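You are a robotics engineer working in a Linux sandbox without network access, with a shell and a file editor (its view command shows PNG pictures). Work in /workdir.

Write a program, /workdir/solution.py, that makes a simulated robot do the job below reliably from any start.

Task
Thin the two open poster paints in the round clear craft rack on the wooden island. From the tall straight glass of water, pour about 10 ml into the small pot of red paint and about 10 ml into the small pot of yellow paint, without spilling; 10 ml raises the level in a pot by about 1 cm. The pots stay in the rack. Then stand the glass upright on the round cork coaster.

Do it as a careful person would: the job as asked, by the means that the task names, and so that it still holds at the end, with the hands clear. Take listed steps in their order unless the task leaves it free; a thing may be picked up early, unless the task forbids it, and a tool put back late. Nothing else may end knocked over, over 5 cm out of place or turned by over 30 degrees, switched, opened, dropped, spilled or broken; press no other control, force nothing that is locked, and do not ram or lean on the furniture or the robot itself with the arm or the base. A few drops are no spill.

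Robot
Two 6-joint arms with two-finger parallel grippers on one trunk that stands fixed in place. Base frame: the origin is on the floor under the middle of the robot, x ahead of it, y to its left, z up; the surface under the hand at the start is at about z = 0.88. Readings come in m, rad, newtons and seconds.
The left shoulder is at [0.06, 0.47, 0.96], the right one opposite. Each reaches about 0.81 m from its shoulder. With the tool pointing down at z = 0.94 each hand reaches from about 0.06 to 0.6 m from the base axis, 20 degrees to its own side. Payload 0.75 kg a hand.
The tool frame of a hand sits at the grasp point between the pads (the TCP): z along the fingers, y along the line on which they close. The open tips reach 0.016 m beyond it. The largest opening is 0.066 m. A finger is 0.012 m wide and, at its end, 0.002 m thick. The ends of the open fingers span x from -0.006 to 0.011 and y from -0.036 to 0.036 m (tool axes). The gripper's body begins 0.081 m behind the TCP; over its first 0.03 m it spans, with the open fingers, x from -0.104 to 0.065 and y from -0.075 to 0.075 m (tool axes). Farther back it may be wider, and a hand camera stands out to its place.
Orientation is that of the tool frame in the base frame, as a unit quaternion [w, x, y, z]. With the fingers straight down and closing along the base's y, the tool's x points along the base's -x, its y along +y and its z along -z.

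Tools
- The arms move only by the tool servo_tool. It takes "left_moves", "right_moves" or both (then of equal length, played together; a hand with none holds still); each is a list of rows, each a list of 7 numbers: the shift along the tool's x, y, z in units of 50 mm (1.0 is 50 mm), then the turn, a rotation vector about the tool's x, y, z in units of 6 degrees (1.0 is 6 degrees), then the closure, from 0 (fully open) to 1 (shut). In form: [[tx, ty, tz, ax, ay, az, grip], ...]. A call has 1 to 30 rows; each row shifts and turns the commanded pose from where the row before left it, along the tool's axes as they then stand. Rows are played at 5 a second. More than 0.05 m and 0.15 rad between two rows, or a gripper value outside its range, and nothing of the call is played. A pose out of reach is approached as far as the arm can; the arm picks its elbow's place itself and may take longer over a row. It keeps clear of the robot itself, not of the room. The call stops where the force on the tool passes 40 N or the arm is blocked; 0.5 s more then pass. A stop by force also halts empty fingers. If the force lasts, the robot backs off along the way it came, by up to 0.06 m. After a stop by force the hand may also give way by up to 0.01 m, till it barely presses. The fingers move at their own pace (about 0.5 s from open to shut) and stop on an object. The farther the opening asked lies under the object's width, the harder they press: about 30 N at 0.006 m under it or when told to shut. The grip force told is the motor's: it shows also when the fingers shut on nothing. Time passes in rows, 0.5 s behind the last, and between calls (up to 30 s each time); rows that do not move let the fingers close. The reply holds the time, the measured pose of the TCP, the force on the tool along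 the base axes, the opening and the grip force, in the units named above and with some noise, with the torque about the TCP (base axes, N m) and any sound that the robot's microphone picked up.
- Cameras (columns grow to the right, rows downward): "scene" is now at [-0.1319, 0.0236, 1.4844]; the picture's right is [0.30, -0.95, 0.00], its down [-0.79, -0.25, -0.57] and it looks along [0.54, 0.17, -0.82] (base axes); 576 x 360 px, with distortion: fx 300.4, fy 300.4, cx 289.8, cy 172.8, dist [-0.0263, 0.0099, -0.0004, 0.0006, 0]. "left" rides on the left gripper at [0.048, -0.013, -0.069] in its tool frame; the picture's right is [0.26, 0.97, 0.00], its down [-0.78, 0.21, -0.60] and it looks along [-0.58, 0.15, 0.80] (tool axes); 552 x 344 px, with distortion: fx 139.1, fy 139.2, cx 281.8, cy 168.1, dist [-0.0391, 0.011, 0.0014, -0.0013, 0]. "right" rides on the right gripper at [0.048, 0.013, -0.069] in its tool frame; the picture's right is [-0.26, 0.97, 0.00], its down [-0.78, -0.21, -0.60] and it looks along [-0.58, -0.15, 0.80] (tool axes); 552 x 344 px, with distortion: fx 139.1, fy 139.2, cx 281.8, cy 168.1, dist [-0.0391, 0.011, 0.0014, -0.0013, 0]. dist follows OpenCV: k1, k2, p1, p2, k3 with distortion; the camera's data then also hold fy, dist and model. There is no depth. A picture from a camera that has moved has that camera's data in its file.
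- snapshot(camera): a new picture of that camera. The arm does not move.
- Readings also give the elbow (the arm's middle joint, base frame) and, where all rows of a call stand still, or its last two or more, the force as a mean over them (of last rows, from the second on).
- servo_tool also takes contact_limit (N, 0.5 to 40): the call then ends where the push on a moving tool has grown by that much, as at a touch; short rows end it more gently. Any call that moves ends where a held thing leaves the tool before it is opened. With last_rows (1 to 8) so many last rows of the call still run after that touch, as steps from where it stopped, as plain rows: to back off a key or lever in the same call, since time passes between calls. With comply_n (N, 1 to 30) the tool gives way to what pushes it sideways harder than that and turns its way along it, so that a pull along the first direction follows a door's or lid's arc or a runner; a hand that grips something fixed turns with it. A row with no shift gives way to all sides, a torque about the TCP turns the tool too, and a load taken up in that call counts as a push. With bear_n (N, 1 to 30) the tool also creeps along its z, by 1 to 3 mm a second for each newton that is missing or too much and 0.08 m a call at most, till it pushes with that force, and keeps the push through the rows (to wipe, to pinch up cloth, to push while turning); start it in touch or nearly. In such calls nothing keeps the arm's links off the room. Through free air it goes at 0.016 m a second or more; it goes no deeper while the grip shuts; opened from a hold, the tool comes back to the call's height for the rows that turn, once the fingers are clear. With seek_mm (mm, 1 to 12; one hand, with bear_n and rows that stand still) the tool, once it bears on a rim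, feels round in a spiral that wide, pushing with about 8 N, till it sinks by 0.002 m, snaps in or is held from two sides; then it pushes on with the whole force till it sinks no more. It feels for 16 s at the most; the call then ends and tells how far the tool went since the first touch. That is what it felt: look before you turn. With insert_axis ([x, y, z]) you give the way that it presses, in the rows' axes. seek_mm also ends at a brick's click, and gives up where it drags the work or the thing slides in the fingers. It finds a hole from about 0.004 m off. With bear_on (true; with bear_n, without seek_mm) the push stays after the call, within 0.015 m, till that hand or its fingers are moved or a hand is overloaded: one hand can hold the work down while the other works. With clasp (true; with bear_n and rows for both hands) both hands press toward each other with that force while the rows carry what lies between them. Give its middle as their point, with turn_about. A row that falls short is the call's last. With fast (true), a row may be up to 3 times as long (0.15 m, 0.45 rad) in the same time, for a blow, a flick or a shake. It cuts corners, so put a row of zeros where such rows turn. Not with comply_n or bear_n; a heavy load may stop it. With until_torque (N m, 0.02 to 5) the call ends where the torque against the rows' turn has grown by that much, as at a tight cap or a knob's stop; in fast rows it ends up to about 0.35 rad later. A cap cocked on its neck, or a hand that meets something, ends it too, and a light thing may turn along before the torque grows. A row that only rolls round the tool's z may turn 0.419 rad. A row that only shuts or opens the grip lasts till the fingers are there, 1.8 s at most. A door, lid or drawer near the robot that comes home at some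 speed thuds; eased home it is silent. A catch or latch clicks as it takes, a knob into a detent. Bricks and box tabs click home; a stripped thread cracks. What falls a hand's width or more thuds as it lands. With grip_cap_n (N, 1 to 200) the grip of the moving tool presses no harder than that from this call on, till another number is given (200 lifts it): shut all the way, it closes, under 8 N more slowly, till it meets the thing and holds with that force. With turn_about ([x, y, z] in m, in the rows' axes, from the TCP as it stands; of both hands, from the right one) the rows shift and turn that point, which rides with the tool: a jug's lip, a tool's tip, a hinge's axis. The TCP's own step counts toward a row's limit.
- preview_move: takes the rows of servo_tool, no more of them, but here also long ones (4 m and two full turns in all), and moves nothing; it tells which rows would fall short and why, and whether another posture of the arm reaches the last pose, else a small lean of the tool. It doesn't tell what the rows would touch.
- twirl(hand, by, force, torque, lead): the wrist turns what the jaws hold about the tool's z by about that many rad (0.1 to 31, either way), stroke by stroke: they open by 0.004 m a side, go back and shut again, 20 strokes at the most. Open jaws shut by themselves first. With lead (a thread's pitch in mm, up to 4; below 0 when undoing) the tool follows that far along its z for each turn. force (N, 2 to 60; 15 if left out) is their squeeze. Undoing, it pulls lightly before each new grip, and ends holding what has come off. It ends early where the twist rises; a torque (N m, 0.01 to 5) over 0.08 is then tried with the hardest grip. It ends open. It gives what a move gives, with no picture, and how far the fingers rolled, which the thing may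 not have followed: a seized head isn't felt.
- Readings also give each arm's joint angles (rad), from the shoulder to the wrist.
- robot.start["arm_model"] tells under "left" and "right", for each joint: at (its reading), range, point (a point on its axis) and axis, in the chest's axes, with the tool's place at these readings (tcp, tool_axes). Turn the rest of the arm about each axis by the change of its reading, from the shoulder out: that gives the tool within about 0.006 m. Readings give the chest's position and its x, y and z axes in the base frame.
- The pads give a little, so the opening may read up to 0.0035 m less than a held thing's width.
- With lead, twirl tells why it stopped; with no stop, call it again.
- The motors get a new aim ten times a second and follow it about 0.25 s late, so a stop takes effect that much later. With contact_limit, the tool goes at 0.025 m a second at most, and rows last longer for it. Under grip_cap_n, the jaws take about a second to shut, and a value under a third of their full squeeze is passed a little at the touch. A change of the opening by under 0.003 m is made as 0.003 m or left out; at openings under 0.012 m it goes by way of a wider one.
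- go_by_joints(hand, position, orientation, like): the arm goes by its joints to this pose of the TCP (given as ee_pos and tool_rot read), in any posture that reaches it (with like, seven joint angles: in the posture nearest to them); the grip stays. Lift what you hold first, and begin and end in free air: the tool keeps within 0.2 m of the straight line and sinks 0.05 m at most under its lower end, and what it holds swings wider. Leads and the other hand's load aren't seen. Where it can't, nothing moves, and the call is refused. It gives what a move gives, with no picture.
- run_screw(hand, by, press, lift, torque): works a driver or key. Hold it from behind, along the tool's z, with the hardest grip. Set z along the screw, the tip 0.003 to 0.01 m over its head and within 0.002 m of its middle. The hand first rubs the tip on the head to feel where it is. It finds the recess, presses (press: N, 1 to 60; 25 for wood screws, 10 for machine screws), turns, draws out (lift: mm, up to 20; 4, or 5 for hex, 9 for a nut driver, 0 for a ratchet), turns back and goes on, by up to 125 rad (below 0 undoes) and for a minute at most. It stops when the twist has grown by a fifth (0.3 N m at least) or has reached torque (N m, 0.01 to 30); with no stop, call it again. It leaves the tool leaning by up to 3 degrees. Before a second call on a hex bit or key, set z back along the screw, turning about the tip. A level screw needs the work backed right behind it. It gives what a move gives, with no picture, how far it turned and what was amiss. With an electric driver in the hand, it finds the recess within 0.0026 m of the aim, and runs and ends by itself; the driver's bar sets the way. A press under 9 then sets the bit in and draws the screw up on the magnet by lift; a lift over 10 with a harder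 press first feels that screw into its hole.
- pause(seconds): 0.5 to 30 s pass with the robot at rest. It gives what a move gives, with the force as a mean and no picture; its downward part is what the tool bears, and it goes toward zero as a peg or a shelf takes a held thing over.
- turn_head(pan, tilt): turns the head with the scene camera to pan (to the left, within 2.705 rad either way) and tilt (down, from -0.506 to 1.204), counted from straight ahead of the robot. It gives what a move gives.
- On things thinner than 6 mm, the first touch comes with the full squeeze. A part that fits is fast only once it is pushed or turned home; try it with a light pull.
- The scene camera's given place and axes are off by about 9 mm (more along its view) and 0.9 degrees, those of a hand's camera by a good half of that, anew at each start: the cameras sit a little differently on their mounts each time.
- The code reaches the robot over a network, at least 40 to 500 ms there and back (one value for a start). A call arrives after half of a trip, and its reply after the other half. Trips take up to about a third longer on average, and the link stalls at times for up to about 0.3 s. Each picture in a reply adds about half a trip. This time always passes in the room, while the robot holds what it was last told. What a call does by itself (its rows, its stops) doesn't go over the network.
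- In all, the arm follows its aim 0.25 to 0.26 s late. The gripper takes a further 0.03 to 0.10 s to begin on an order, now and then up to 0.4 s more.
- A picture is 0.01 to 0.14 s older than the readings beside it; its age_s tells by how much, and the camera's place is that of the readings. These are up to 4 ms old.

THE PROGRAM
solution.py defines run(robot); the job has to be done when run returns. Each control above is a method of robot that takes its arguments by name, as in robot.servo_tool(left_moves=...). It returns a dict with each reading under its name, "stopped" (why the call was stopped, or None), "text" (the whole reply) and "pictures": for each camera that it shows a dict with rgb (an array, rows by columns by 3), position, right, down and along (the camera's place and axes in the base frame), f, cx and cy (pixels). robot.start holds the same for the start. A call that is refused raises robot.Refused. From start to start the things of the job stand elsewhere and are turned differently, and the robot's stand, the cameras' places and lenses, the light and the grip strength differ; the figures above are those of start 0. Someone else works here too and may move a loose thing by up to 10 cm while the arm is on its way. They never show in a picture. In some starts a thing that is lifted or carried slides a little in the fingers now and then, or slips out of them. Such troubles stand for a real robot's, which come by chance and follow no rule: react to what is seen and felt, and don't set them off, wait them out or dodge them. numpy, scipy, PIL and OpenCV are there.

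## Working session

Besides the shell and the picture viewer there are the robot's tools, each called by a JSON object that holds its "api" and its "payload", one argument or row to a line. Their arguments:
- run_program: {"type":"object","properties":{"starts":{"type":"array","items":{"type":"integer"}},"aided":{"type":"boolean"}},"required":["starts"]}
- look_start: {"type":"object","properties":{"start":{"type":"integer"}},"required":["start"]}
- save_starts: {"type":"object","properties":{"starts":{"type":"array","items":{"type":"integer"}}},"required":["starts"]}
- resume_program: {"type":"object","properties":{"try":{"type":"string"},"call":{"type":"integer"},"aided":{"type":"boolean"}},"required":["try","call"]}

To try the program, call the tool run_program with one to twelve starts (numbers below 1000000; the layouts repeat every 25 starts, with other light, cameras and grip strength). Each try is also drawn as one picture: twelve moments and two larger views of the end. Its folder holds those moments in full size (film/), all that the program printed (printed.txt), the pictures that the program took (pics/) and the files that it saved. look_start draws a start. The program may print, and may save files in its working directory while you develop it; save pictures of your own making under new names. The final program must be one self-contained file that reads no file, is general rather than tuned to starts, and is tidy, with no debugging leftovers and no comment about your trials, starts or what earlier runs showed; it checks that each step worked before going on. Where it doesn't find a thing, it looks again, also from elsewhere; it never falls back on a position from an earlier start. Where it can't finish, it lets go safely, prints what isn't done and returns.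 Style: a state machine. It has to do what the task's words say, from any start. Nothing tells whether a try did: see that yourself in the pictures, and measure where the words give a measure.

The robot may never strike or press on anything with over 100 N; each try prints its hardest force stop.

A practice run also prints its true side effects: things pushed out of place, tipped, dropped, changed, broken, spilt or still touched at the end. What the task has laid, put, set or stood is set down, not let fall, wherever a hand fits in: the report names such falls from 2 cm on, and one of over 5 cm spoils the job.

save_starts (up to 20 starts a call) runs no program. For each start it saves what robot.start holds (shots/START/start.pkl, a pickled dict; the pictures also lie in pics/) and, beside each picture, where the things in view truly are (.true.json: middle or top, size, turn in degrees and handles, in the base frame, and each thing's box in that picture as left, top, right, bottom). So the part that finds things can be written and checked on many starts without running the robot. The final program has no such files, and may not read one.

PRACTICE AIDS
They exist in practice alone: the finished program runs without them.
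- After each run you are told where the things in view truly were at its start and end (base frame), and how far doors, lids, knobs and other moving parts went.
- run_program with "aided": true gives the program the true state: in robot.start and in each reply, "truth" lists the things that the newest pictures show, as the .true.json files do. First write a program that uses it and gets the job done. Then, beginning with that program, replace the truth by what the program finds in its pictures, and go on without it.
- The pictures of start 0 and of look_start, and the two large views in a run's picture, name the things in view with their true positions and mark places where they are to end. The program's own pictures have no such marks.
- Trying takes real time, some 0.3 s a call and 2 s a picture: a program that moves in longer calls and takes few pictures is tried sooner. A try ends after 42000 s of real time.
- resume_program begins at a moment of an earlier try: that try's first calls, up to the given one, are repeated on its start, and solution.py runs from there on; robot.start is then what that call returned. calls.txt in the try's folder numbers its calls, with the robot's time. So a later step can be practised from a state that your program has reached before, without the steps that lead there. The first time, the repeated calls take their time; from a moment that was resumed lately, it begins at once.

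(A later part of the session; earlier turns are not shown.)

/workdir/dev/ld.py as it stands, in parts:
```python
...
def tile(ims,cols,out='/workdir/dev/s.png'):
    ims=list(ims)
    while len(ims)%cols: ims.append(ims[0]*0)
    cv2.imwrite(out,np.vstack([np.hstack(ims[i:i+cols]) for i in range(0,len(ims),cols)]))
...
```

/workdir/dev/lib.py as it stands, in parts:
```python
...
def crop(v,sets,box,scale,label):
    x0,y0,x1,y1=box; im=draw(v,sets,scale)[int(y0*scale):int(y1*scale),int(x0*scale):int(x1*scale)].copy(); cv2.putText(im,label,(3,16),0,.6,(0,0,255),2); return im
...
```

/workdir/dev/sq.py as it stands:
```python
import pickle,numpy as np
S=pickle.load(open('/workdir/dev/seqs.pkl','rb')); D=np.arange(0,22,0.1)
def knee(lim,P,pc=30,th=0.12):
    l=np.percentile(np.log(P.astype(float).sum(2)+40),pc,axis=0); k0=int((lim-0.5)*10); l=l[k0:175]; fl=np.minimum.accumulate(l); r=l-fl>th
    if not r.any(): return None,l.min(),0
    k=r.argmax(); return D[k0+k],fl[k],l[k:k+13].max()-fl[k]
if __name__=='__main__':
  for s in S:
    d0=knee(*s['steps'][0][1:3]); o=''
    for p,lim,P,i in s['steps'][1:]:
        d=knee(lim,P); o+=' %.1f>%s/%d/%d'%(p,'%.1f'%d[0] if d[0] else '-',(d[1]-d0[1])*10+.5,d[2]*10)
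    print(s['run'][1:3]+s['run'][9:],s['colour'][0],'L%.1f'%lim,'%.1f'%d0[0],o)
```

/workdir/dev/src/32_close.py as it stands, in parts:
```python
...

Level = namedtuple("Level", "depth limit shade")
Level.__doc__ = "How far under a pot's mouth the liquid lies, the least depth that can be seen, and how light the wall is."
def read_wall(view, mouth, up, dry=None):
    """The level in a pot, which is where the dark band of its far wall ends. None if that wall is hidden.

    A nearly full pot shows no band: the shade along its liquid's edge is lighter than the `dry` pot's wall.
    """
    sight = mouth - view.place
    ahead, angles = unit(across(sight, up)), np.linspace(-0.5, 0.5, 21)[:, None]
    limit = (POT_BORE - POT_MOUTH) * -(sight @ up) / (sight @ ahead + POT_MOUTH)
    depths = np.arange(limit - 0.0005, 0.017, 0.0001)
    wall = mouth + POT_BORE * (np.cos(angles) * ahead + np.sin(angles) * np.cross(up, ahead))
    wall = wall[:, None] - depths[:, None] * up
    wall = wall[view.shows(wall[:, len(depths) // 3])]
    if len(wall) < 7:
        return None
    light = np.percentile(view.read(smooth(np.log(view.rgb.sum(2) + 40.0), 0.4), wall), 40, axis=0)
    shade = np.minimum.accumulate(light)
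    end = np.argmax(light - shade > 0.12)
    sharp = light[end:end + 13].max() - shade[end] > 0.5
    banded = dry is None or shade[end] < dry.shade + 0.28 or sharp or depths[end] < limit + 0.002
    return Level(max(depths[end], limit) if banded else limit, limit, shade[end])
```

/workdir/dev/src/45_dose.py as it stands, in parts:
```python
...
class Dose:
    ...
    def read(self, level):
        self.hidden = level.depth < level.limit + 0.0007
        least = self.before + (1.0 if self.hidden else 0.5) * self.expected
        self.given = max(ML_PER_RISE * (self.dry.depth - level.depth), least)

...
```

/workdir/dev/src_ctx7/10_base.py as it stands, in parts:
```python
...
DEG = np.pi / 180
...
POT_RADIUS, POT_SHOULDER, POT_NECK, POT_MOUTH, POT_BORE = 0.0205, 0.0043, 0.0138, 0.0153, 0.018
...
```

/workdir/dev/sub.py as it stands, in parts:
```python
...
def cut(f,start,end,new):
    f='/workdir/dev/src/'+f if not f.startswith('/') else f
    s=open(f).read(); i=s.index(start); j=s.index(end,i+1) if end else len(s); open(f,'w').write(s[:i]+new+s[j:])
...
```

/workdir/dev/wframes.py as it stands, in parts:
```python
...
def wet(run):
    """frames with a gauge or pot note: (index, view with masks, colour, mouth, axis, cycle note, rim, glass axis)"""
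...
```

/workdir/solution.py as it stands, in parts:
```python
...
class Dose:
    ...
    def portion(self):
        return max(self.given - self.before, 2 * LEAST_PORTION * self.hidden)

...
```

View /workdir/dev/s.png

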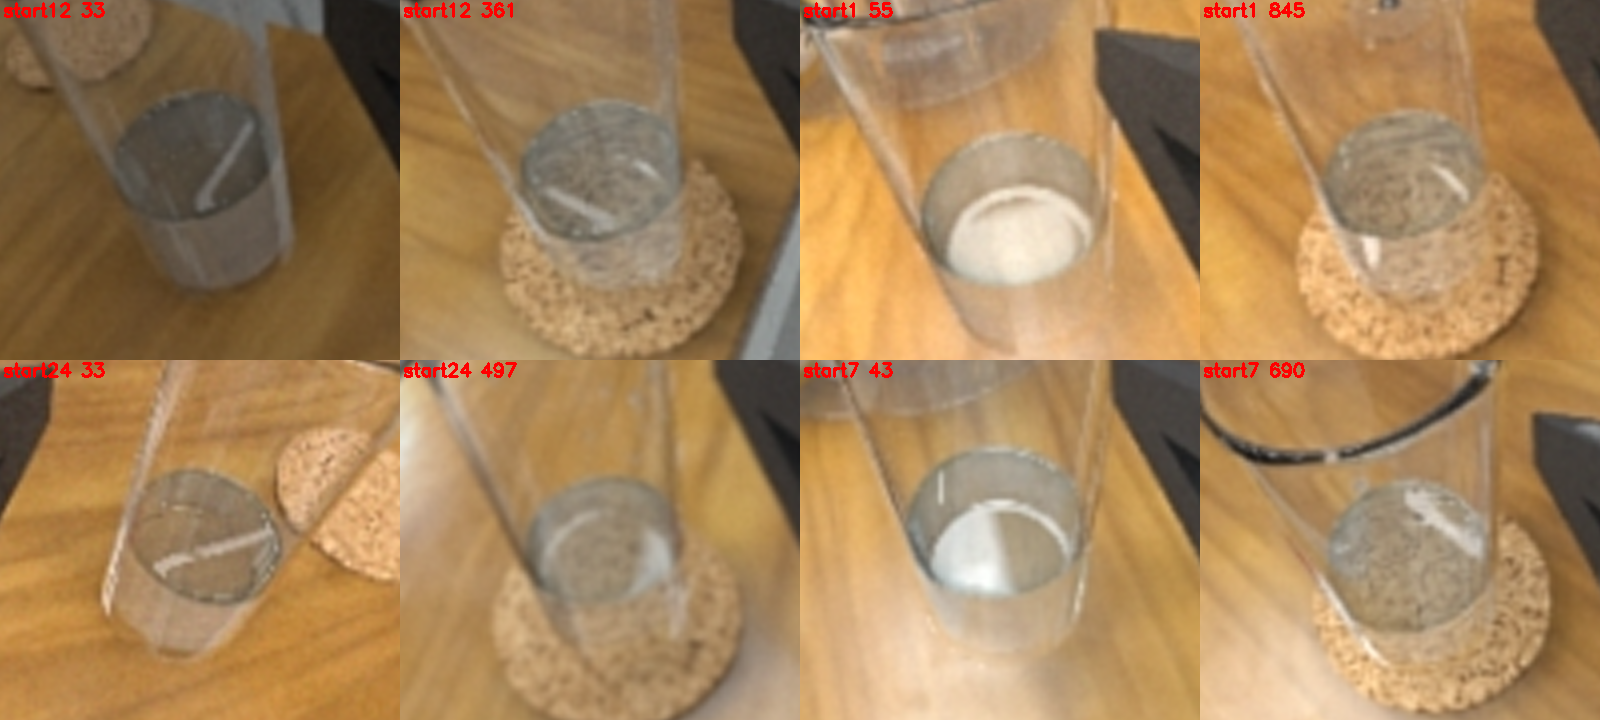

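```bash
cd /workdir/dev; cat wframes.py; cat > gv.py <<'E'
__name__="lib"; exec(open("/workdir/dev/gtest.py").read())
run=sys.argv[1]; F=[f for f in wet(run) if f['kind']=='gauge' and f['colour']==sys.argv[2]]
print([f['i'] for f in F])
F=[F[0],F[len(F)//2],F[-2],F[-1]]
tile([crop(f['v'],[],(90,0,460,344),2.1,str(f['i'])) for f in F],2)
E
python gv.py 022_start24 yellow
```

```text
exec(open('/workdir/dev/lib.py').read())
def wet(run):
    """frames with a gauge or pot note: (index, view with masks, colour, mouth, axis, cycle note, rim, glass axis)"""
    out=[]; colour='red'; hd=None; fm={}
    L=load(run)
    for e in L[:4]:
        if e[0]=='note' and e[1][0]=='hold': hd=holdof(e[1])
        if e[0]=='note' and e[1][0]=='colour': colour=e[1][1]
    for i,h,v,q,T,N in views(L):
        for n in N:
            if n[0]=='hold' and n[3]>0.4: hd=holdof(n)
        G=[n for n in N if n[0] in('gauge','pot')]; Cy=[n for n in N if n[0]=='cycle']
        if not G: continue
        if G[0][0]=='pot': colour=G[0][1]
        g=G[0][1:] if G[0][0]=='gauge' else G[0][2:]; m=np.array(g[0])*1e-3; ax=unit(np.r_[np.array(g[1])*DEG,1])
        p,R=forward(h,q)[:2]
        if h not in fm: fm[h]=finger_mask(View(v.picture,(v.place-p)@R,v.axes@R))
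        v.hidden=fm[h]; rim,ga=p+R@hd.rim,R@hd.axis
        out.append(dict(i=i,v=v.behind(glass_mask(v,rim,ga)),colour=colour,m=m,ax=ax,cy=Cy[0] if Cy else None,rim=rim,ga=ga,kind=G[0][0],seen=g[2]))
    return out
def topview(v,m,ax,n=200,half=0.024):
    """the picture as it falls on the plane of the mouth, far side up"""
    ahead=unit(across(m-v.place,ax)); s=np.linspace(-half,half,n)
    X=m-s[:,None,None]*ahead-s[None,:,None]*np.cross(ax,ahead); uv=v.project(X).astype(np.float32)
    return cv2.remap(v.rgb,uv[...,0],uv[...,1],cv2.INTER_CUBIC)[...,::-1].copy(), ahead
if __name__=='__main__':
    run,a,b,cols,n=sys.argv[1],*map(int,sys.argv[2:6]); ims=[]
    for f in wet(run):
        if a<=f['i']<=b:
            im,ahead=topview(f['v'],f['m'],f['ax'],n)
            lip=f['rim']-GLASS_RADIUS*unit(across(f['ax'],f['ga']))-f['m']; P=lambda d:(int(n/2-d@np.cross(f['ax'],ahead)/0.048*n),int(n/2-d@ahead/0.048*n))
            cv2.arrowedLine(im,P(lip),P(lip+0.005*f['ga']),(0,255,0),1)
            c=f['cy']; cv2.putText(im,'%d'%f['i']+(' %.1f %.1f'%(c[2],c[3]) if c else ''),(3,14),0,.5,(255,255,255),1); ims.append(im)
    tile(ims,cols)
[238, 247, 256, 265, 274, 283, 292, 301, 310, 319]
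```

View /workdir/dev/s.png

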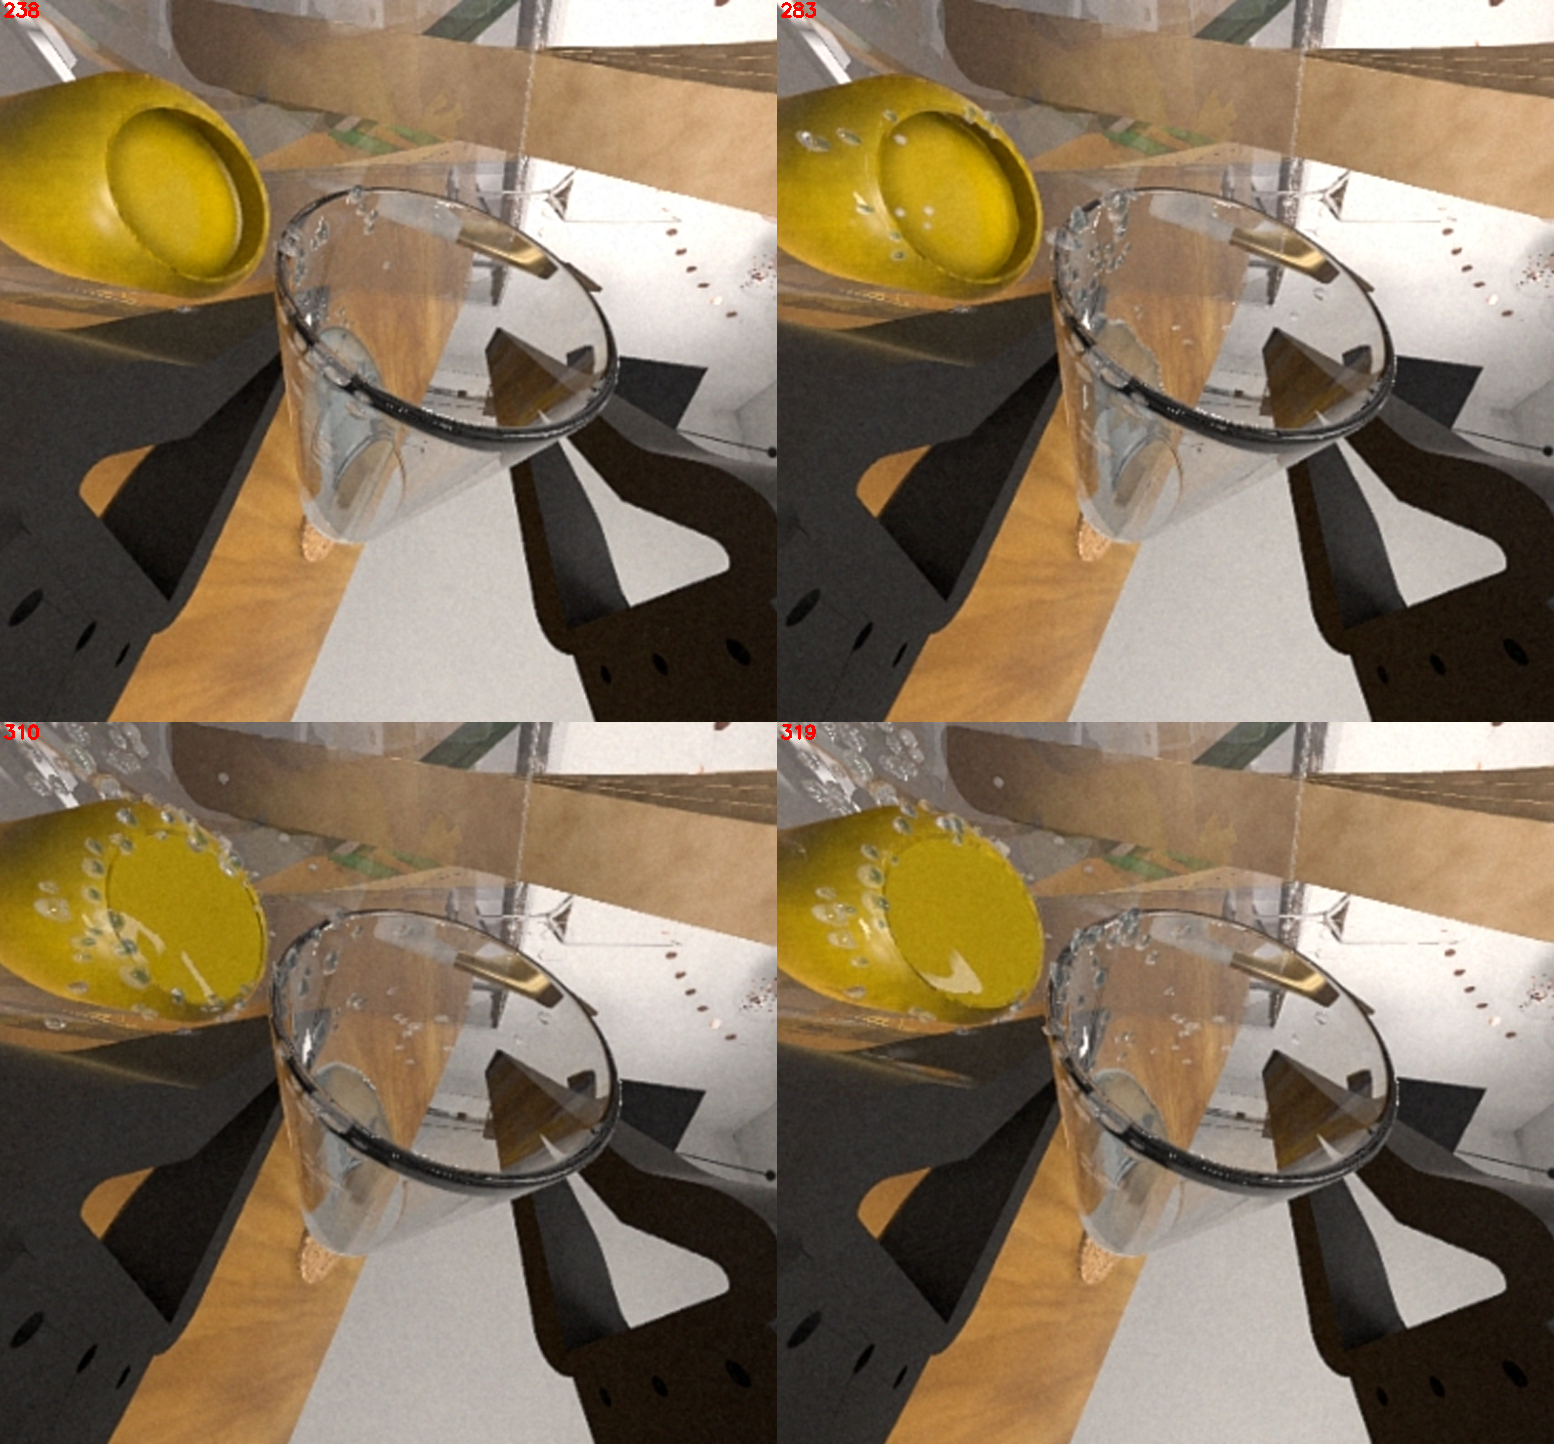

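```bash
cd /workdir/dev; cat pots.py; python pots.py 022 200 3
```

```text
# pots RUNPREFIX : first, last-but-two.. last gauge frames for each pot
__name__="lib"; exec(open("/workdir/dev/gtest.py").read())
n=int(sys.argv[2]) if len(sys.argv)>2 else 190; k=int(sys.argv[3]) if len(sys.argv)>3 else 3; ims=[]
for r in sorted(glob.glob('/workdir/runs/%s*/log.pkl'%sys.argv[1])):
    run=r.split('/')[-2]; F=[f for f in wet(run) if f['kind']=='gauge' and f['cy']]
    for c in('red','yellow'):
        G=[f for f in F if f['cy'][1]==c]
        for f in (G[:1]+(G[:1]*k+G)[-k:] if G else [None]*(k+1)):
            if f is None: ims.append(np.zeros((n,n,3),np.uint8)); continue
            im=topview(f['v'],f['m'],f['ax'],n,0.032)[0]; cv2.putText(im,'%s %.1f %.1f'%(run[9:],f['cy'][3],f['cy'][6]),(2,14),0,.5,(255,255,255),2); cv2.putText(im,'%s %.1f %.1f'%(run[9:],f['cy'][3],f['cy'][6]),(2,14),0,.5,(0,0,0),1); ims.append(im)
tile(ims,2*k+2)
```

View /workdir/dev/s.png

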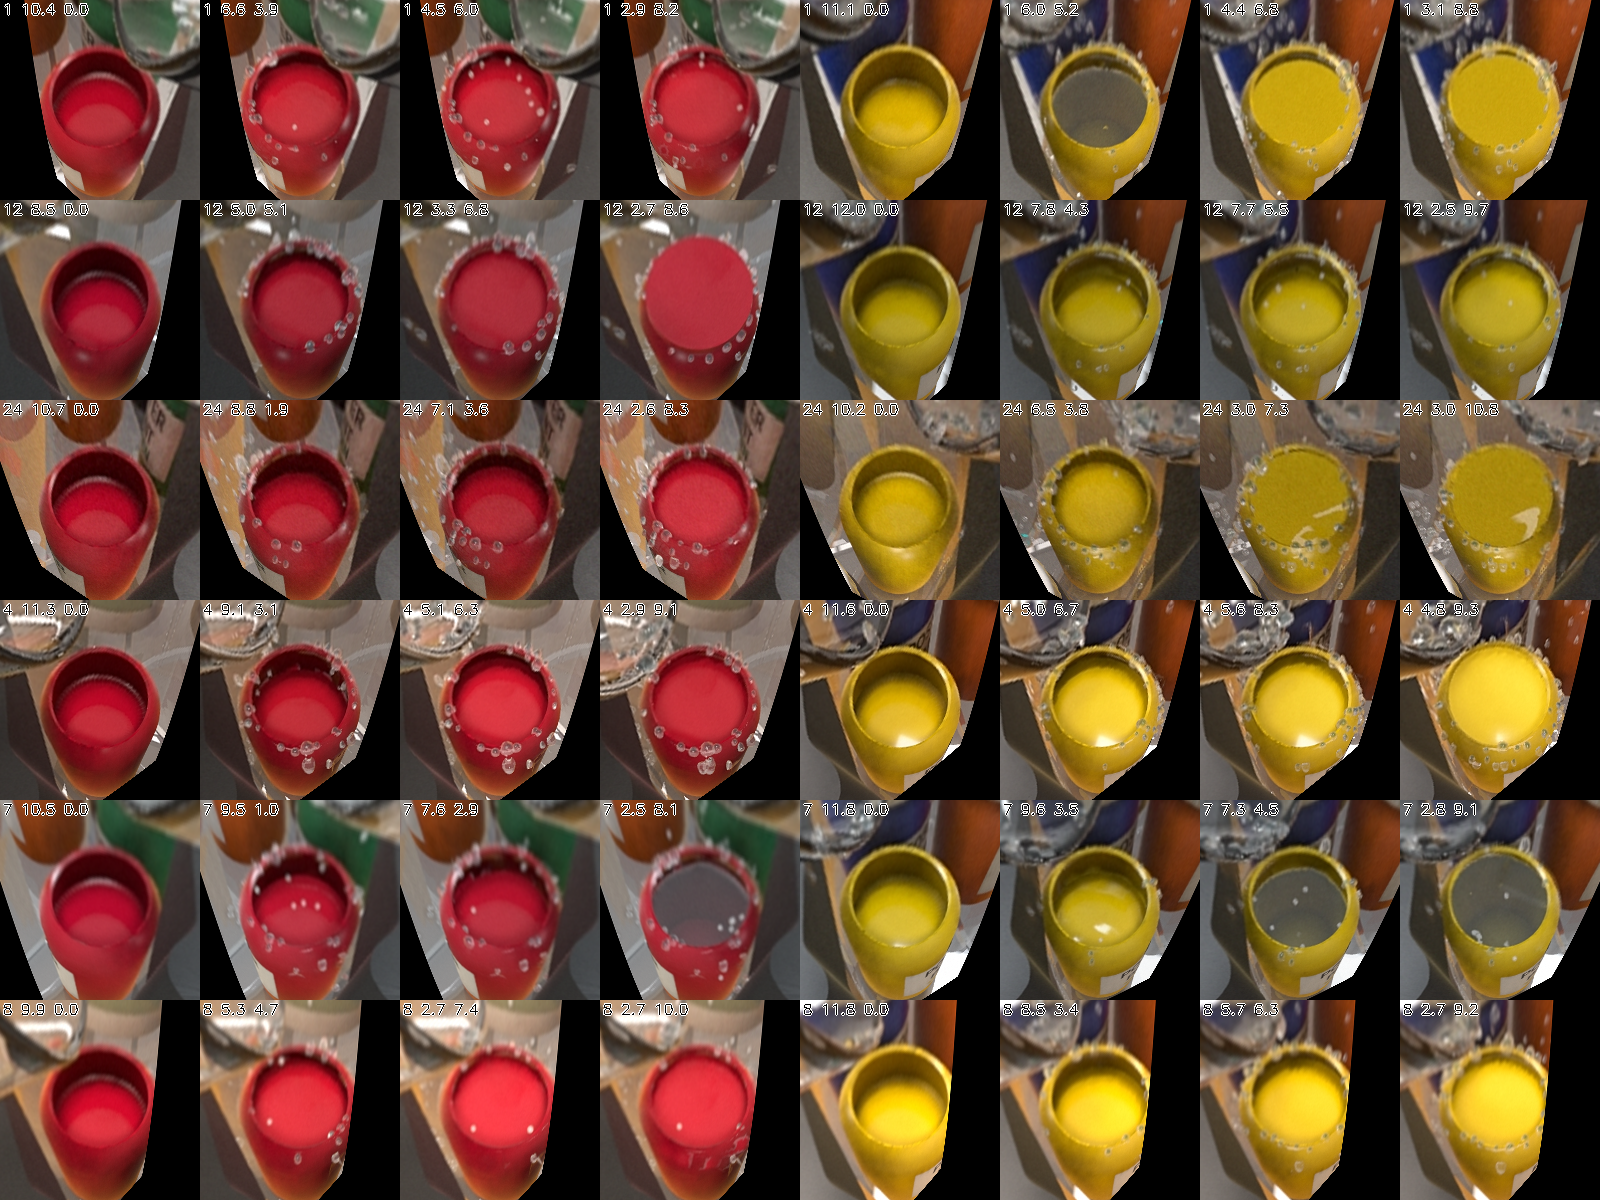

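```bash
cd /workdir/dev; cat > pf.py <<'E'
import pickle,numpy as np,sys
from sq import S,knee
from scipy.optimize import minimize
def feats(s):
    d0=knee(*s['steps'][0][1:3]); out=[]
    for p,lim,P,i in s['steps'][1:]:
        d=knee(lim,P); out.append((p,None if d[0] is None else d0[0]-d[0],d[1]-d0[1]))
    return out
name=lambda s:s['run'][1:3]+'_'+s['run'][9:]+s['colour'][0]
LAB={'22_12r':(11.3,.8),'22_24y':(10.8,.8),'22_4y':(10.2,1),'22_7r':(5.2,.5),'22_7y':(8,.8),'22_1y':(8.4,.7)}
F={name(s):feats(s) for s in S}
def bell(x,s): return np.exp(-.5*(x/s)**2)/(2.5066*s)
P0=dict(gain=2.0,pw=1.7,sg=.2,sp=.2,so=.25,thin=.8,sr=.6,vis=6.3,sh0=4.7,shk=.17,shs=.22,deep=.15)
def run(f,P,lab=None,N=20000,show=False):
    r=np.random.default_rng(0); on=r.uniform(69,81,N); gain=P['gain']*np.exp(P['sg']*r.normal(size=N)); g=np.zeros(N); vis=P['vis']+.8*r.normal(size=N); ll=0; hist=np.zeros((N,0))
    for k,(p,rise,sh) in enumerate(f):
        over=np.maximum(p-on-g/8+P['so']*r.normal(size=N),0); g=g+gain*(over/3)**P['pw']*np.exp(P['sp']*r.normal(size=N)); hist=np.column_stack([hist,g])
        hid=g>vis
        if rise is None: w=np.where(hid,np.clip((g-5)/8,.05,.7),.01)
        else:
            seen=(1-P['deep'])*bell(rise-g-P['thin']*np.minimum(g/.3,1)*np.exp(-g/2),np.where(g<.1,.3,P['sr']))+P['deep']*bell(rise-np.maximum(g-2,0),1.2)
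            w=np.where(hid,(1-np.clip((g-5)/8,.05,.7))*(.3*bell(rise-g,P['sr'])+.7*bell(rise-5.5,1.2)),seen)+.004
        w=w*(bell(sh-P['shk']*np.maximum(g-P['sh0'],0),np.interp(g,[3,6],[.1,P['shs']]))+.03)
        if lab and k==len(f)-1: w=w*bell(g-lab[0],lab[1])
        ll+=np.log(w.mean()); i=np.searchsorted(np.cumsum(w/w.sum()),(np.arange(N)+.5)/N).clip(0,N-1); on,gain,g,vis,hist=on[i]+.05*r.normal(size=N),gain[i],g[i],vis[i],hist[i]
    if show: print('ll %.1f onset %.1f gain %.2f'%(ll,on.mean(),gain.mean()),' '.join('%.1f:%.1f(%s,%d)'%(x[0],m,'-' if x[1] is None else '%.1f'%x[1],x[2]*10+.5) for x,m in zip(f,hist.mean(0)) if m>.05),'+-%.1f'%g.std())
    return ll
if __name__=='__main__':
    P=dict(P0); tot=lambda P:sum(run(f,P,LAB.get(n),8000) for n,f in F.items())
    best=tot(P); print(best)
    for step in(1.3,1.15,1.07):
        for k in P:
            for m in(step,1/step):
                m=m if k not in('vis','sh0') else m**.4
                while True:
                    Q=dict(P); Q[k]*=m; t=tot(Q)
                    if t>best+.15: P,best=Q,t
                    else: break
        print(round(best,1),{k:round(v,2) for k,v in P.items()})
    for n,f in F.items(): print(n,end=' '); run(f,P,None,show=True)
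E
time python pf.py
```

```text
-58.86570985549372
-54.2 {'gain': 2.0, 'pw': 1.7, 'sg': 0.2, 'sp': 0.2, 'so': 0.25, 'thin': 0.62, 'sr': 0.46, 'vis': 6.3, 'sh0': 4.7, 'shk': 0.17, 'shs': 0.22, 'deep': 0.02}
-52.7 {'gain': 2.0, 'pw': 1.7, 'sg': 0.2, 'sp': 0.2, 'so': 0.25, 'thin': 0.47, 'sr': 0.53, 'vis': 6.3, 'sh0': 4.7, 'shk': 0.17, 'shs': 0.22, 'deep': 0.02}
-52.5 {'gain': 2.0, 'pw': 1.7, 'sg': 0.2, 'sp': 0.19, 'so': 0.25, 'thin': 0.47, 'sr': 0.53, 'vis': 6.3, 'sh0': 4.7, 'shk': 0.17, 'shs': 0.22, 'deep': 0.02}
21_24r ll -3.8 onset 74.7 gain 1.95 76.9:1.2(1.8,0) 77.8:2.9(2.8,0) 78.2:5.1(5.1,2) 78.9:7.5(6.4,7) 79.5:10.4(-,9) +-0.8
22_1r ll -2.1 onset 73.7 gain 2.13 75.4:0.9(0.8,0) 77.0:3.4(3.8,0) 77.0:5.4(5.8,0) 77.6:7.9(4.0,6) +-0.7
22_1y ll -0.9 onset 74.8 gain 2.03 76.2:0.6(1.1,0) 77.4:2.1(1.9,0) 78.5:4.9(5.1,1) 77.9:6.4(6.8,3) 78.6:8.3(8.2,6) +-0.4
22_12r ll -7.3 onset 72.3 gain 2.22 73.4:0.3(0.5,0) 73.8:0.9(0.9,0) 76.0:3.7(3.6,0) 75.2:5.3(3.4,3) 76.4:8.5(5.1,8) 76.9:11.8(-,14) +-1.1
22_12y ll -5.2 onset 72.9 gain 2.12 73.4:0.1(-0.5,0) 75.2:1.5(1.5,0) 75.4:3.1(4.3,1) 75.9:4.5(4.3,1) 77.1:7.3(5.3,4) +-0.9
22_24r ll 0.7 onset 74.7 gain 1.99 75.9:0.4(0.7,0) 77.3:1.8(2.0,0) 77.9:3.6(3.7,0) 79.2:7.0(5.0,5) +-0.9
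22_24y ll 1.1 onset 76.9 gain 1.88 77.8:0.3(0.9,0) 78.9:1.3(1.7,0) 80.5:3.6(3.6,-1) 81.5:6.8(7.1,4) 81.6:9.4(-,6) +-0.7
22_4r ll -5.2 onset 75.3 gain 1.74 76.1:0.3(1.2,1) 77.4:1.2(2.2,1) 78.5:2.7(1.9,0) 79.9:5.7(6.2,1) 79.7:8.0(6.2,5) +-0.7
22_4y ll -5.2 onset 76.5 gain 2.13 78.4:1.1(1.8,0) 79.2:2.6(2.4,1) 80.5:5.8(6.6,0) 79.6:7.1(6.1,2) 80.6:9.9(6.9,12) +-1.1
22_7r ll -4.2 onset 72.6 gain 2.25 73.5:0.2(0.0,0) 74.5:1.2(1.0,0) 75.1:2.8(2.9,1) 75.9:5.4(5.1,5) +-0.7
22_7y ll -2.3 onset 74.8 gain 2.01 76.1:0.4(-0.3,0) 75.3:0.5(1.7,0) 76.4:1.2(1.8,1) 77.4:2.4(2.3,0) 78.1:4.4(4.3,1) 79.6:8.2(-,6) +-0.8
22_8r ll -4.7 onset 74.2 gain 2.23 75.2:0.3(0.0,0) 76.9:2.0(1.8,0) 77.8:4.9(4.7,2) 77.6:7.1(4.5,7) 77.8:8.9(4.7,8) +-0.8
22_8y ll -1.8 onset 74.3 gain 1.87 75.1:0.2(0.8,0) 76.2:1.0(1.0,1) 77.5:3.0(3.4,0) 78.5:5.7(6.3,0) 78.5:7.9(6.1,4) +-0.7
23_12y ll -4.5 onset 74.0 gain 1.94 76.1:1.1(1.3,0) 76.2:2.1(2.3,0) 77.0:3.9(4.6,-1) 77.7:5.7(5.5,-1) +-0.6
real	0m9.502s
user	0m9.030s
sys	0m0.636s
```

```bash
cd /workdir/dev; cp -r src src_ctx8; cat > src/45_dose.py <<'E'
# ---------------------------------------------------------------- dosing, in millilitres

DOSE, PORTION, LEAST_PORTION = 9.8, 2.5, 0.7
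ML_PER_RISE = 1e6 * np.pi * POT_BORE ** 2
TILT_PER_ML = 0.125 * DEG
REST_TILT, LAST_PEAK, LARGEST_STEP = 66.5 * DEG, 86 * DEG, 2.2 * DEG
GUESSES = 6000


def bell(x, width):
    return np.exp(-0.5 * (x / width) ** 2) / (2.5 * width)


class Dose:
    """How much water a pot has got, and how far to tip the glass for the next portion.

    A trickle scatters in drops, so the water goes in short gushes: the glass is tipped to a peak
    and straight back. A gush grows with how far the peak lies beyond the tilt at which the glass
    begins to run. That tilt is unknown, and the pot's neck hides the last third of the rise, so
    many guesses are carried along and those that fit the pictures are kept (a particle filter).
    """

    def __init__(self, dry):
        self.dry, self.peak, self.rng = dry, 70.5 * DEG, np.random.default_rng(0)
        self.onset = (75 + self.noise(3.5)) * DEG
        self.gush = 2.0 * np.exp(self.noise(0.2))
        self.hidden_from = 6.3 + self.noise(0.8)
        self.amounts = np.zeros(GUESSES)

    def noise(self, width):
        return width * self.rng.normal(size=GUESSES)

    def given(self):
        return self.amounts.mean()

    def enough(self):
        return self.given() > DOSE - LEAST_PORTION

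    def over(self):
        return self.enough() or self.peak > LAST_PEAK

    def portions(self, peak):
        beyond = np.maximum(peak - self.onset - TILT_PER_ML * self.amounts, 0)
        return self.gush * (beyond / (3 * DEG)) ** 1.7

    def unsettle(self, angle):
        """The glass has been moved, so its tilt is known less well than before."""
        self.onset = self.onset + self.noise(angle)

    def read(self, level):
        """Keeps the guesses that fit a reading. A thin layer reads too high, and a hidden level shows a false edge or none."""
        amounts = self.amounts
        hidden = amounts > self.hidden_from
        edgeless = np.where(hidden, np.clip((amounts - 5) / 8, 0.05, 0.7), 0.01)
        if level.depth is None:
            fit = edgeless
        else:
            rise = ML_PER_RISE * (self.dry.depth - level.depth)
            film = 0.5 * np.minimum(amounts / 0.3, 1) * np.exp(-amounts / 2)
            true, false = bell(rise - amounts - film, np.where(amounts < 0.1, 0.3, 0.55)), bell(rise - np.clip(amounts - 2, 0, 5.5), 1.2)
            fit = (1 - edgeless) * (true + np.where(hidden, 0.7, 0.06) * (false - true)) + 0.004
        lighter = level.shade - self.dry.shade - 0.17 * np.maximum(amounts - 4.7, 0)
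        fit = fit * (bell(lighter, np.interp(amounts, [3, 6], [0.1, 0.22])) + 0.03)
        kept = self.rng.choice(GUESSES, GUESSES, p=fit / fit.sum())
        self.onset, self.gush, self.hidden_from, self.amounts = (
            guesses[kept] for guesses in (self.onset, self.gush, self.hidden_from, amounts))

    def next_tilts(self):
        """The tilts, one for each row, that tip the next portion out. It is counted at once."""
        missing = DOSE - self.given()
        wanted = missing / np.ceil(missing / PORTION - 0.1)
        for self.peak in np.arange(self.peak + LARGEST_STEP, REST_TILT + DEG, -0.1 * DEG):
            portions = self.portions(self.peak)
            if portions.mean() < wanted and np.percentile(portions, 90) < wanted + 1:
                break
        self.unsettle(np.where(self.rng.random(GUESSES) < 0.03, 1.2, 0.07) * DEG)
        self.amounts = self.amounts + self.portions(self.peak + self.noise(0.2 * DEG)) * np.exp(self.noise(0.2))
        rising, falling = np.arange(self.peak, REST_TILT, -2.1 * DEG)[::-1], np.arange(self.peak, REST_TILT, -6 * DEG)
        return np.r_[rising, falling, REST_TILT]


E
python - <<'E'
exec(open('sub.py').read())
cut(C,'Level = namedtuple','    sight = mouth - view.place\n    ahead, angles','''Level = namedtuple("Level", "depth shade")
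Level.__doc__ = "How far under a pot's mouth the dark band of its far wall ends, if it does, and how light that band is."


def read_wall(view, mouth, up):
    """The level in a pot, or None if its far wall is hidden. The band ends at the liquid and pales as the pot fills."""
''')
E
tail -32 src/32_close.py; cat sub.py; grep -n "def roll_for" -B12 -A12 src/40_plan.py; grep -n "def slid" -A14 src/40_plan.py; sed -n 1,22p src/40_plan.py
```

```text
        points, uv, n, weight = outline(*pose(x))
        seen, strength = edges_along(light, uv, n, width)
        seen[outer], strength[outer] = edges_along(-paint, uv[outer], n[outer], width)
        seen[near], strength[near] = edges_along(3 * light, uv[near], n[near], width + 1, either_way=True)
        weight = weight * (strength > 0.11) * view.shows(points, width)
        x = least_squares(lambda x: np.r_[misses(x) * weight / 0.4, x[2] / 6, x[3:] / 3], x, loss="soft_l1").x
    return (*pose(x), (weight * (np.abs(misses(x)) < 1)).mean())


Level = namedtuple("Level", "depth shade")
Level.__doc__ = "How far under a pot's mouth the dark band of its far wall ends, if it does, and how light that band is."


def read_wall(view, mouth, up):
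    """The level in a pot, or None if its far wall is hidden. The band ends at the liquid and pales as the pot fills."""
    sight = mouth - view.place
    ahead, angles = unit(across(sight, up)), np.linspace(-0.5, 0.5, 21)[:, None]
    limit = (POT_BORE - POT_MOUTH) * -(sight @ up) / (sight @ ahead + POT_MOUTH)
    depths = np.arange(limit - 0.0005, 0.017, 0.0001)
    wall = mouth + POT_BORE * (np.cos(angles) * ahead + np.sin(angles) * np.cross(up, ahead))
    wall = wall[:, None] - depths[:, None] * up
    wall = wall[view.shows(wall[:, len(depths) // 3])]
    if len(wall) < 7:
        return None
    light = np.percentile(view.read(smooth(np.log(view.rgb.sum(2) + 40.0), 0.4), wall), 40, axis=0)
    shade = np.minimum.accumulate(light)
    end = np.argmax(light - shade > 0.12)
    sharp = light[end:end + 13].max() - shade[end] > 0.5
    banded = dry is None or shade[end] < dry.shade + 0.28 or sharp or depths[end] < limit + 0.002
    return Level(max(depths[end], limit) if banded else limit, limit, shade[end])


def sub(f,a,b,n=1):
    f='/workdir/dev/src/'+f if not f.startswith('/') else f
    s=open(f).read(); assert s.count(a)>=1,(f,a); assert n==0 or s.count(a)==n,(f,a,s.count(a)); open(f,'w').write(s.replace(a,b))
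def cut(f,start,end,new):
    f='/workdir/dev/src/'+f if not f.startswith('/') else f
    s=open(f).read(); i=s.index(start); j=s.index(end,i+1) if end else len(s); open(f,'w').write(s[:i]+new+s[j:])
B,K,V,C,P,A,J='10_base.py','20_kin.py','30_vision.py','32_close.py','40_plan.py','50_arm.py','60_job.py'
125-    return rim - axes @ hold.rim, axes
126-
127-
128-def tilt_of(hold, axes, up=UP):
129-    return angle_between(axes @ hold.axis, up)
130-
131-
132-def twist_of(hold, axes):
133-    """The share of the glass's weight that tries to swing it about the line between the pads."""
134-    return np.abs((np.cross(axes @ hold.axis, UP) * axes[..., 1]).sum(-1))
135-
136-
137:def roll_for(hold, axes, tilt, up=UP):
138-    """The least roll about the tool's z that gives the glass a tilt."""
139-    a, u = hold.axis, up @ axes
140-    rolled = np.arctan2(u[..., 0] * a[1] - u[..., 1] * a[0], u[..., 0] * a[0] + u[..., 1] * a[1])
141-    cosine = (np.cos(tilt) - a[2] * u[..., 2]) / (norm(a[:2]) * norm(u[..., :2]))
142-    return np.sign(rolled) * np.arccos(np.clip(cosine, -1, 1)) - rolled
143-
144-
145-def tilted(hold, axes, tilt, up=UP):
146-    return axes @ about(2, roll_for(hold, axes, tilt, up))
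147-
148-
149-def raised(hand, hold, place, axes, height):
20:def slid(before, now):
21-    return norm(now.rim - before.rim) > 0.003 or angle_between(now.axis, before.axis) > 4 * DEG
22-
23-
24-def fit_to_pour(hold):
25-    """Whether the glass still sits in the fingers nearly as it is meant to."""
26-    under_rim = hold.rim @ hold.axis
27-    return (angle_between(hold.axis, USUAL_HOLD.axis) < 10 * DEG and 0.03 < under_rim < 0.052
28-            and norm(across(hold.rim, hold.axis) - across(USUAL_HOLD.rim, USUAL_HOLD.axis)) < 0.01)
29-
30-
31-def hand_points(hand, closed_by=0.0):
32-    """Points on the fingers, the gripper's body, the camera and its bracket, in the tool's frame."""
33-    fingers = ((16, -1, 9, 36), (5, -5, 11, 39), (-5, -9, 13, 43), (-20, -14, 17, 50), (-33, -19, 25, 56),
34-               (-45, -23, 24, 58), (-60, -20, 18, 58))
# ---------------------------------------------------------------- planning

GRIP_PITCH, GRIP_UNDER_RIM, GRIP_DEPTH = 12 * DEG, 0.04, 0.003
POUR_TILT, READY_TILT, CARRY_TILT, HOVER_TILT = 77 * DEG, 62 * DEG, 58 * DEG, 55 * DEG
LIP_BACK = 0.006
HOVER_UP, LIFT, STAND_OFF = 0.12, 0.1, 0.07
ROUTE_MARGIN, MOST_TWIST, AXES_ERROR = 0.045, 0.4, 3 * DEG

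Hold = namedtuple("Hold", "rim axis")
Hold.__doc__ = "The middle of the glass's rim and the glass's axis, in the tool's frame."
Stance = namedtuple("Stance", "azimuth flip before above score")
Stance.__doc__ = "A way to take or set down the glass, with the postures at the stand-off and over the spot."
Pour = namedtuple("Pour", "azimuth spin height flip hover score")
Pour.__doc__ = "A way to pour: where the glass points, how it is spun on its axis, the lip's height over the pot."

_GRIP_AXES = side_grip_axes(0.0, GRIP_PITCH)
USUAL_HOLD = Hold(_GRIP_AXES.T @ [-GRIP_DEPTH, 0, GRIP_UNDER_RIM], _GRIP_AXES.T @ UP)


def slid(before, now):
    return norm(now.rim - before.rim) > 0.003 or angle_between(now.axis, before.axis) > 4 * DEG
```

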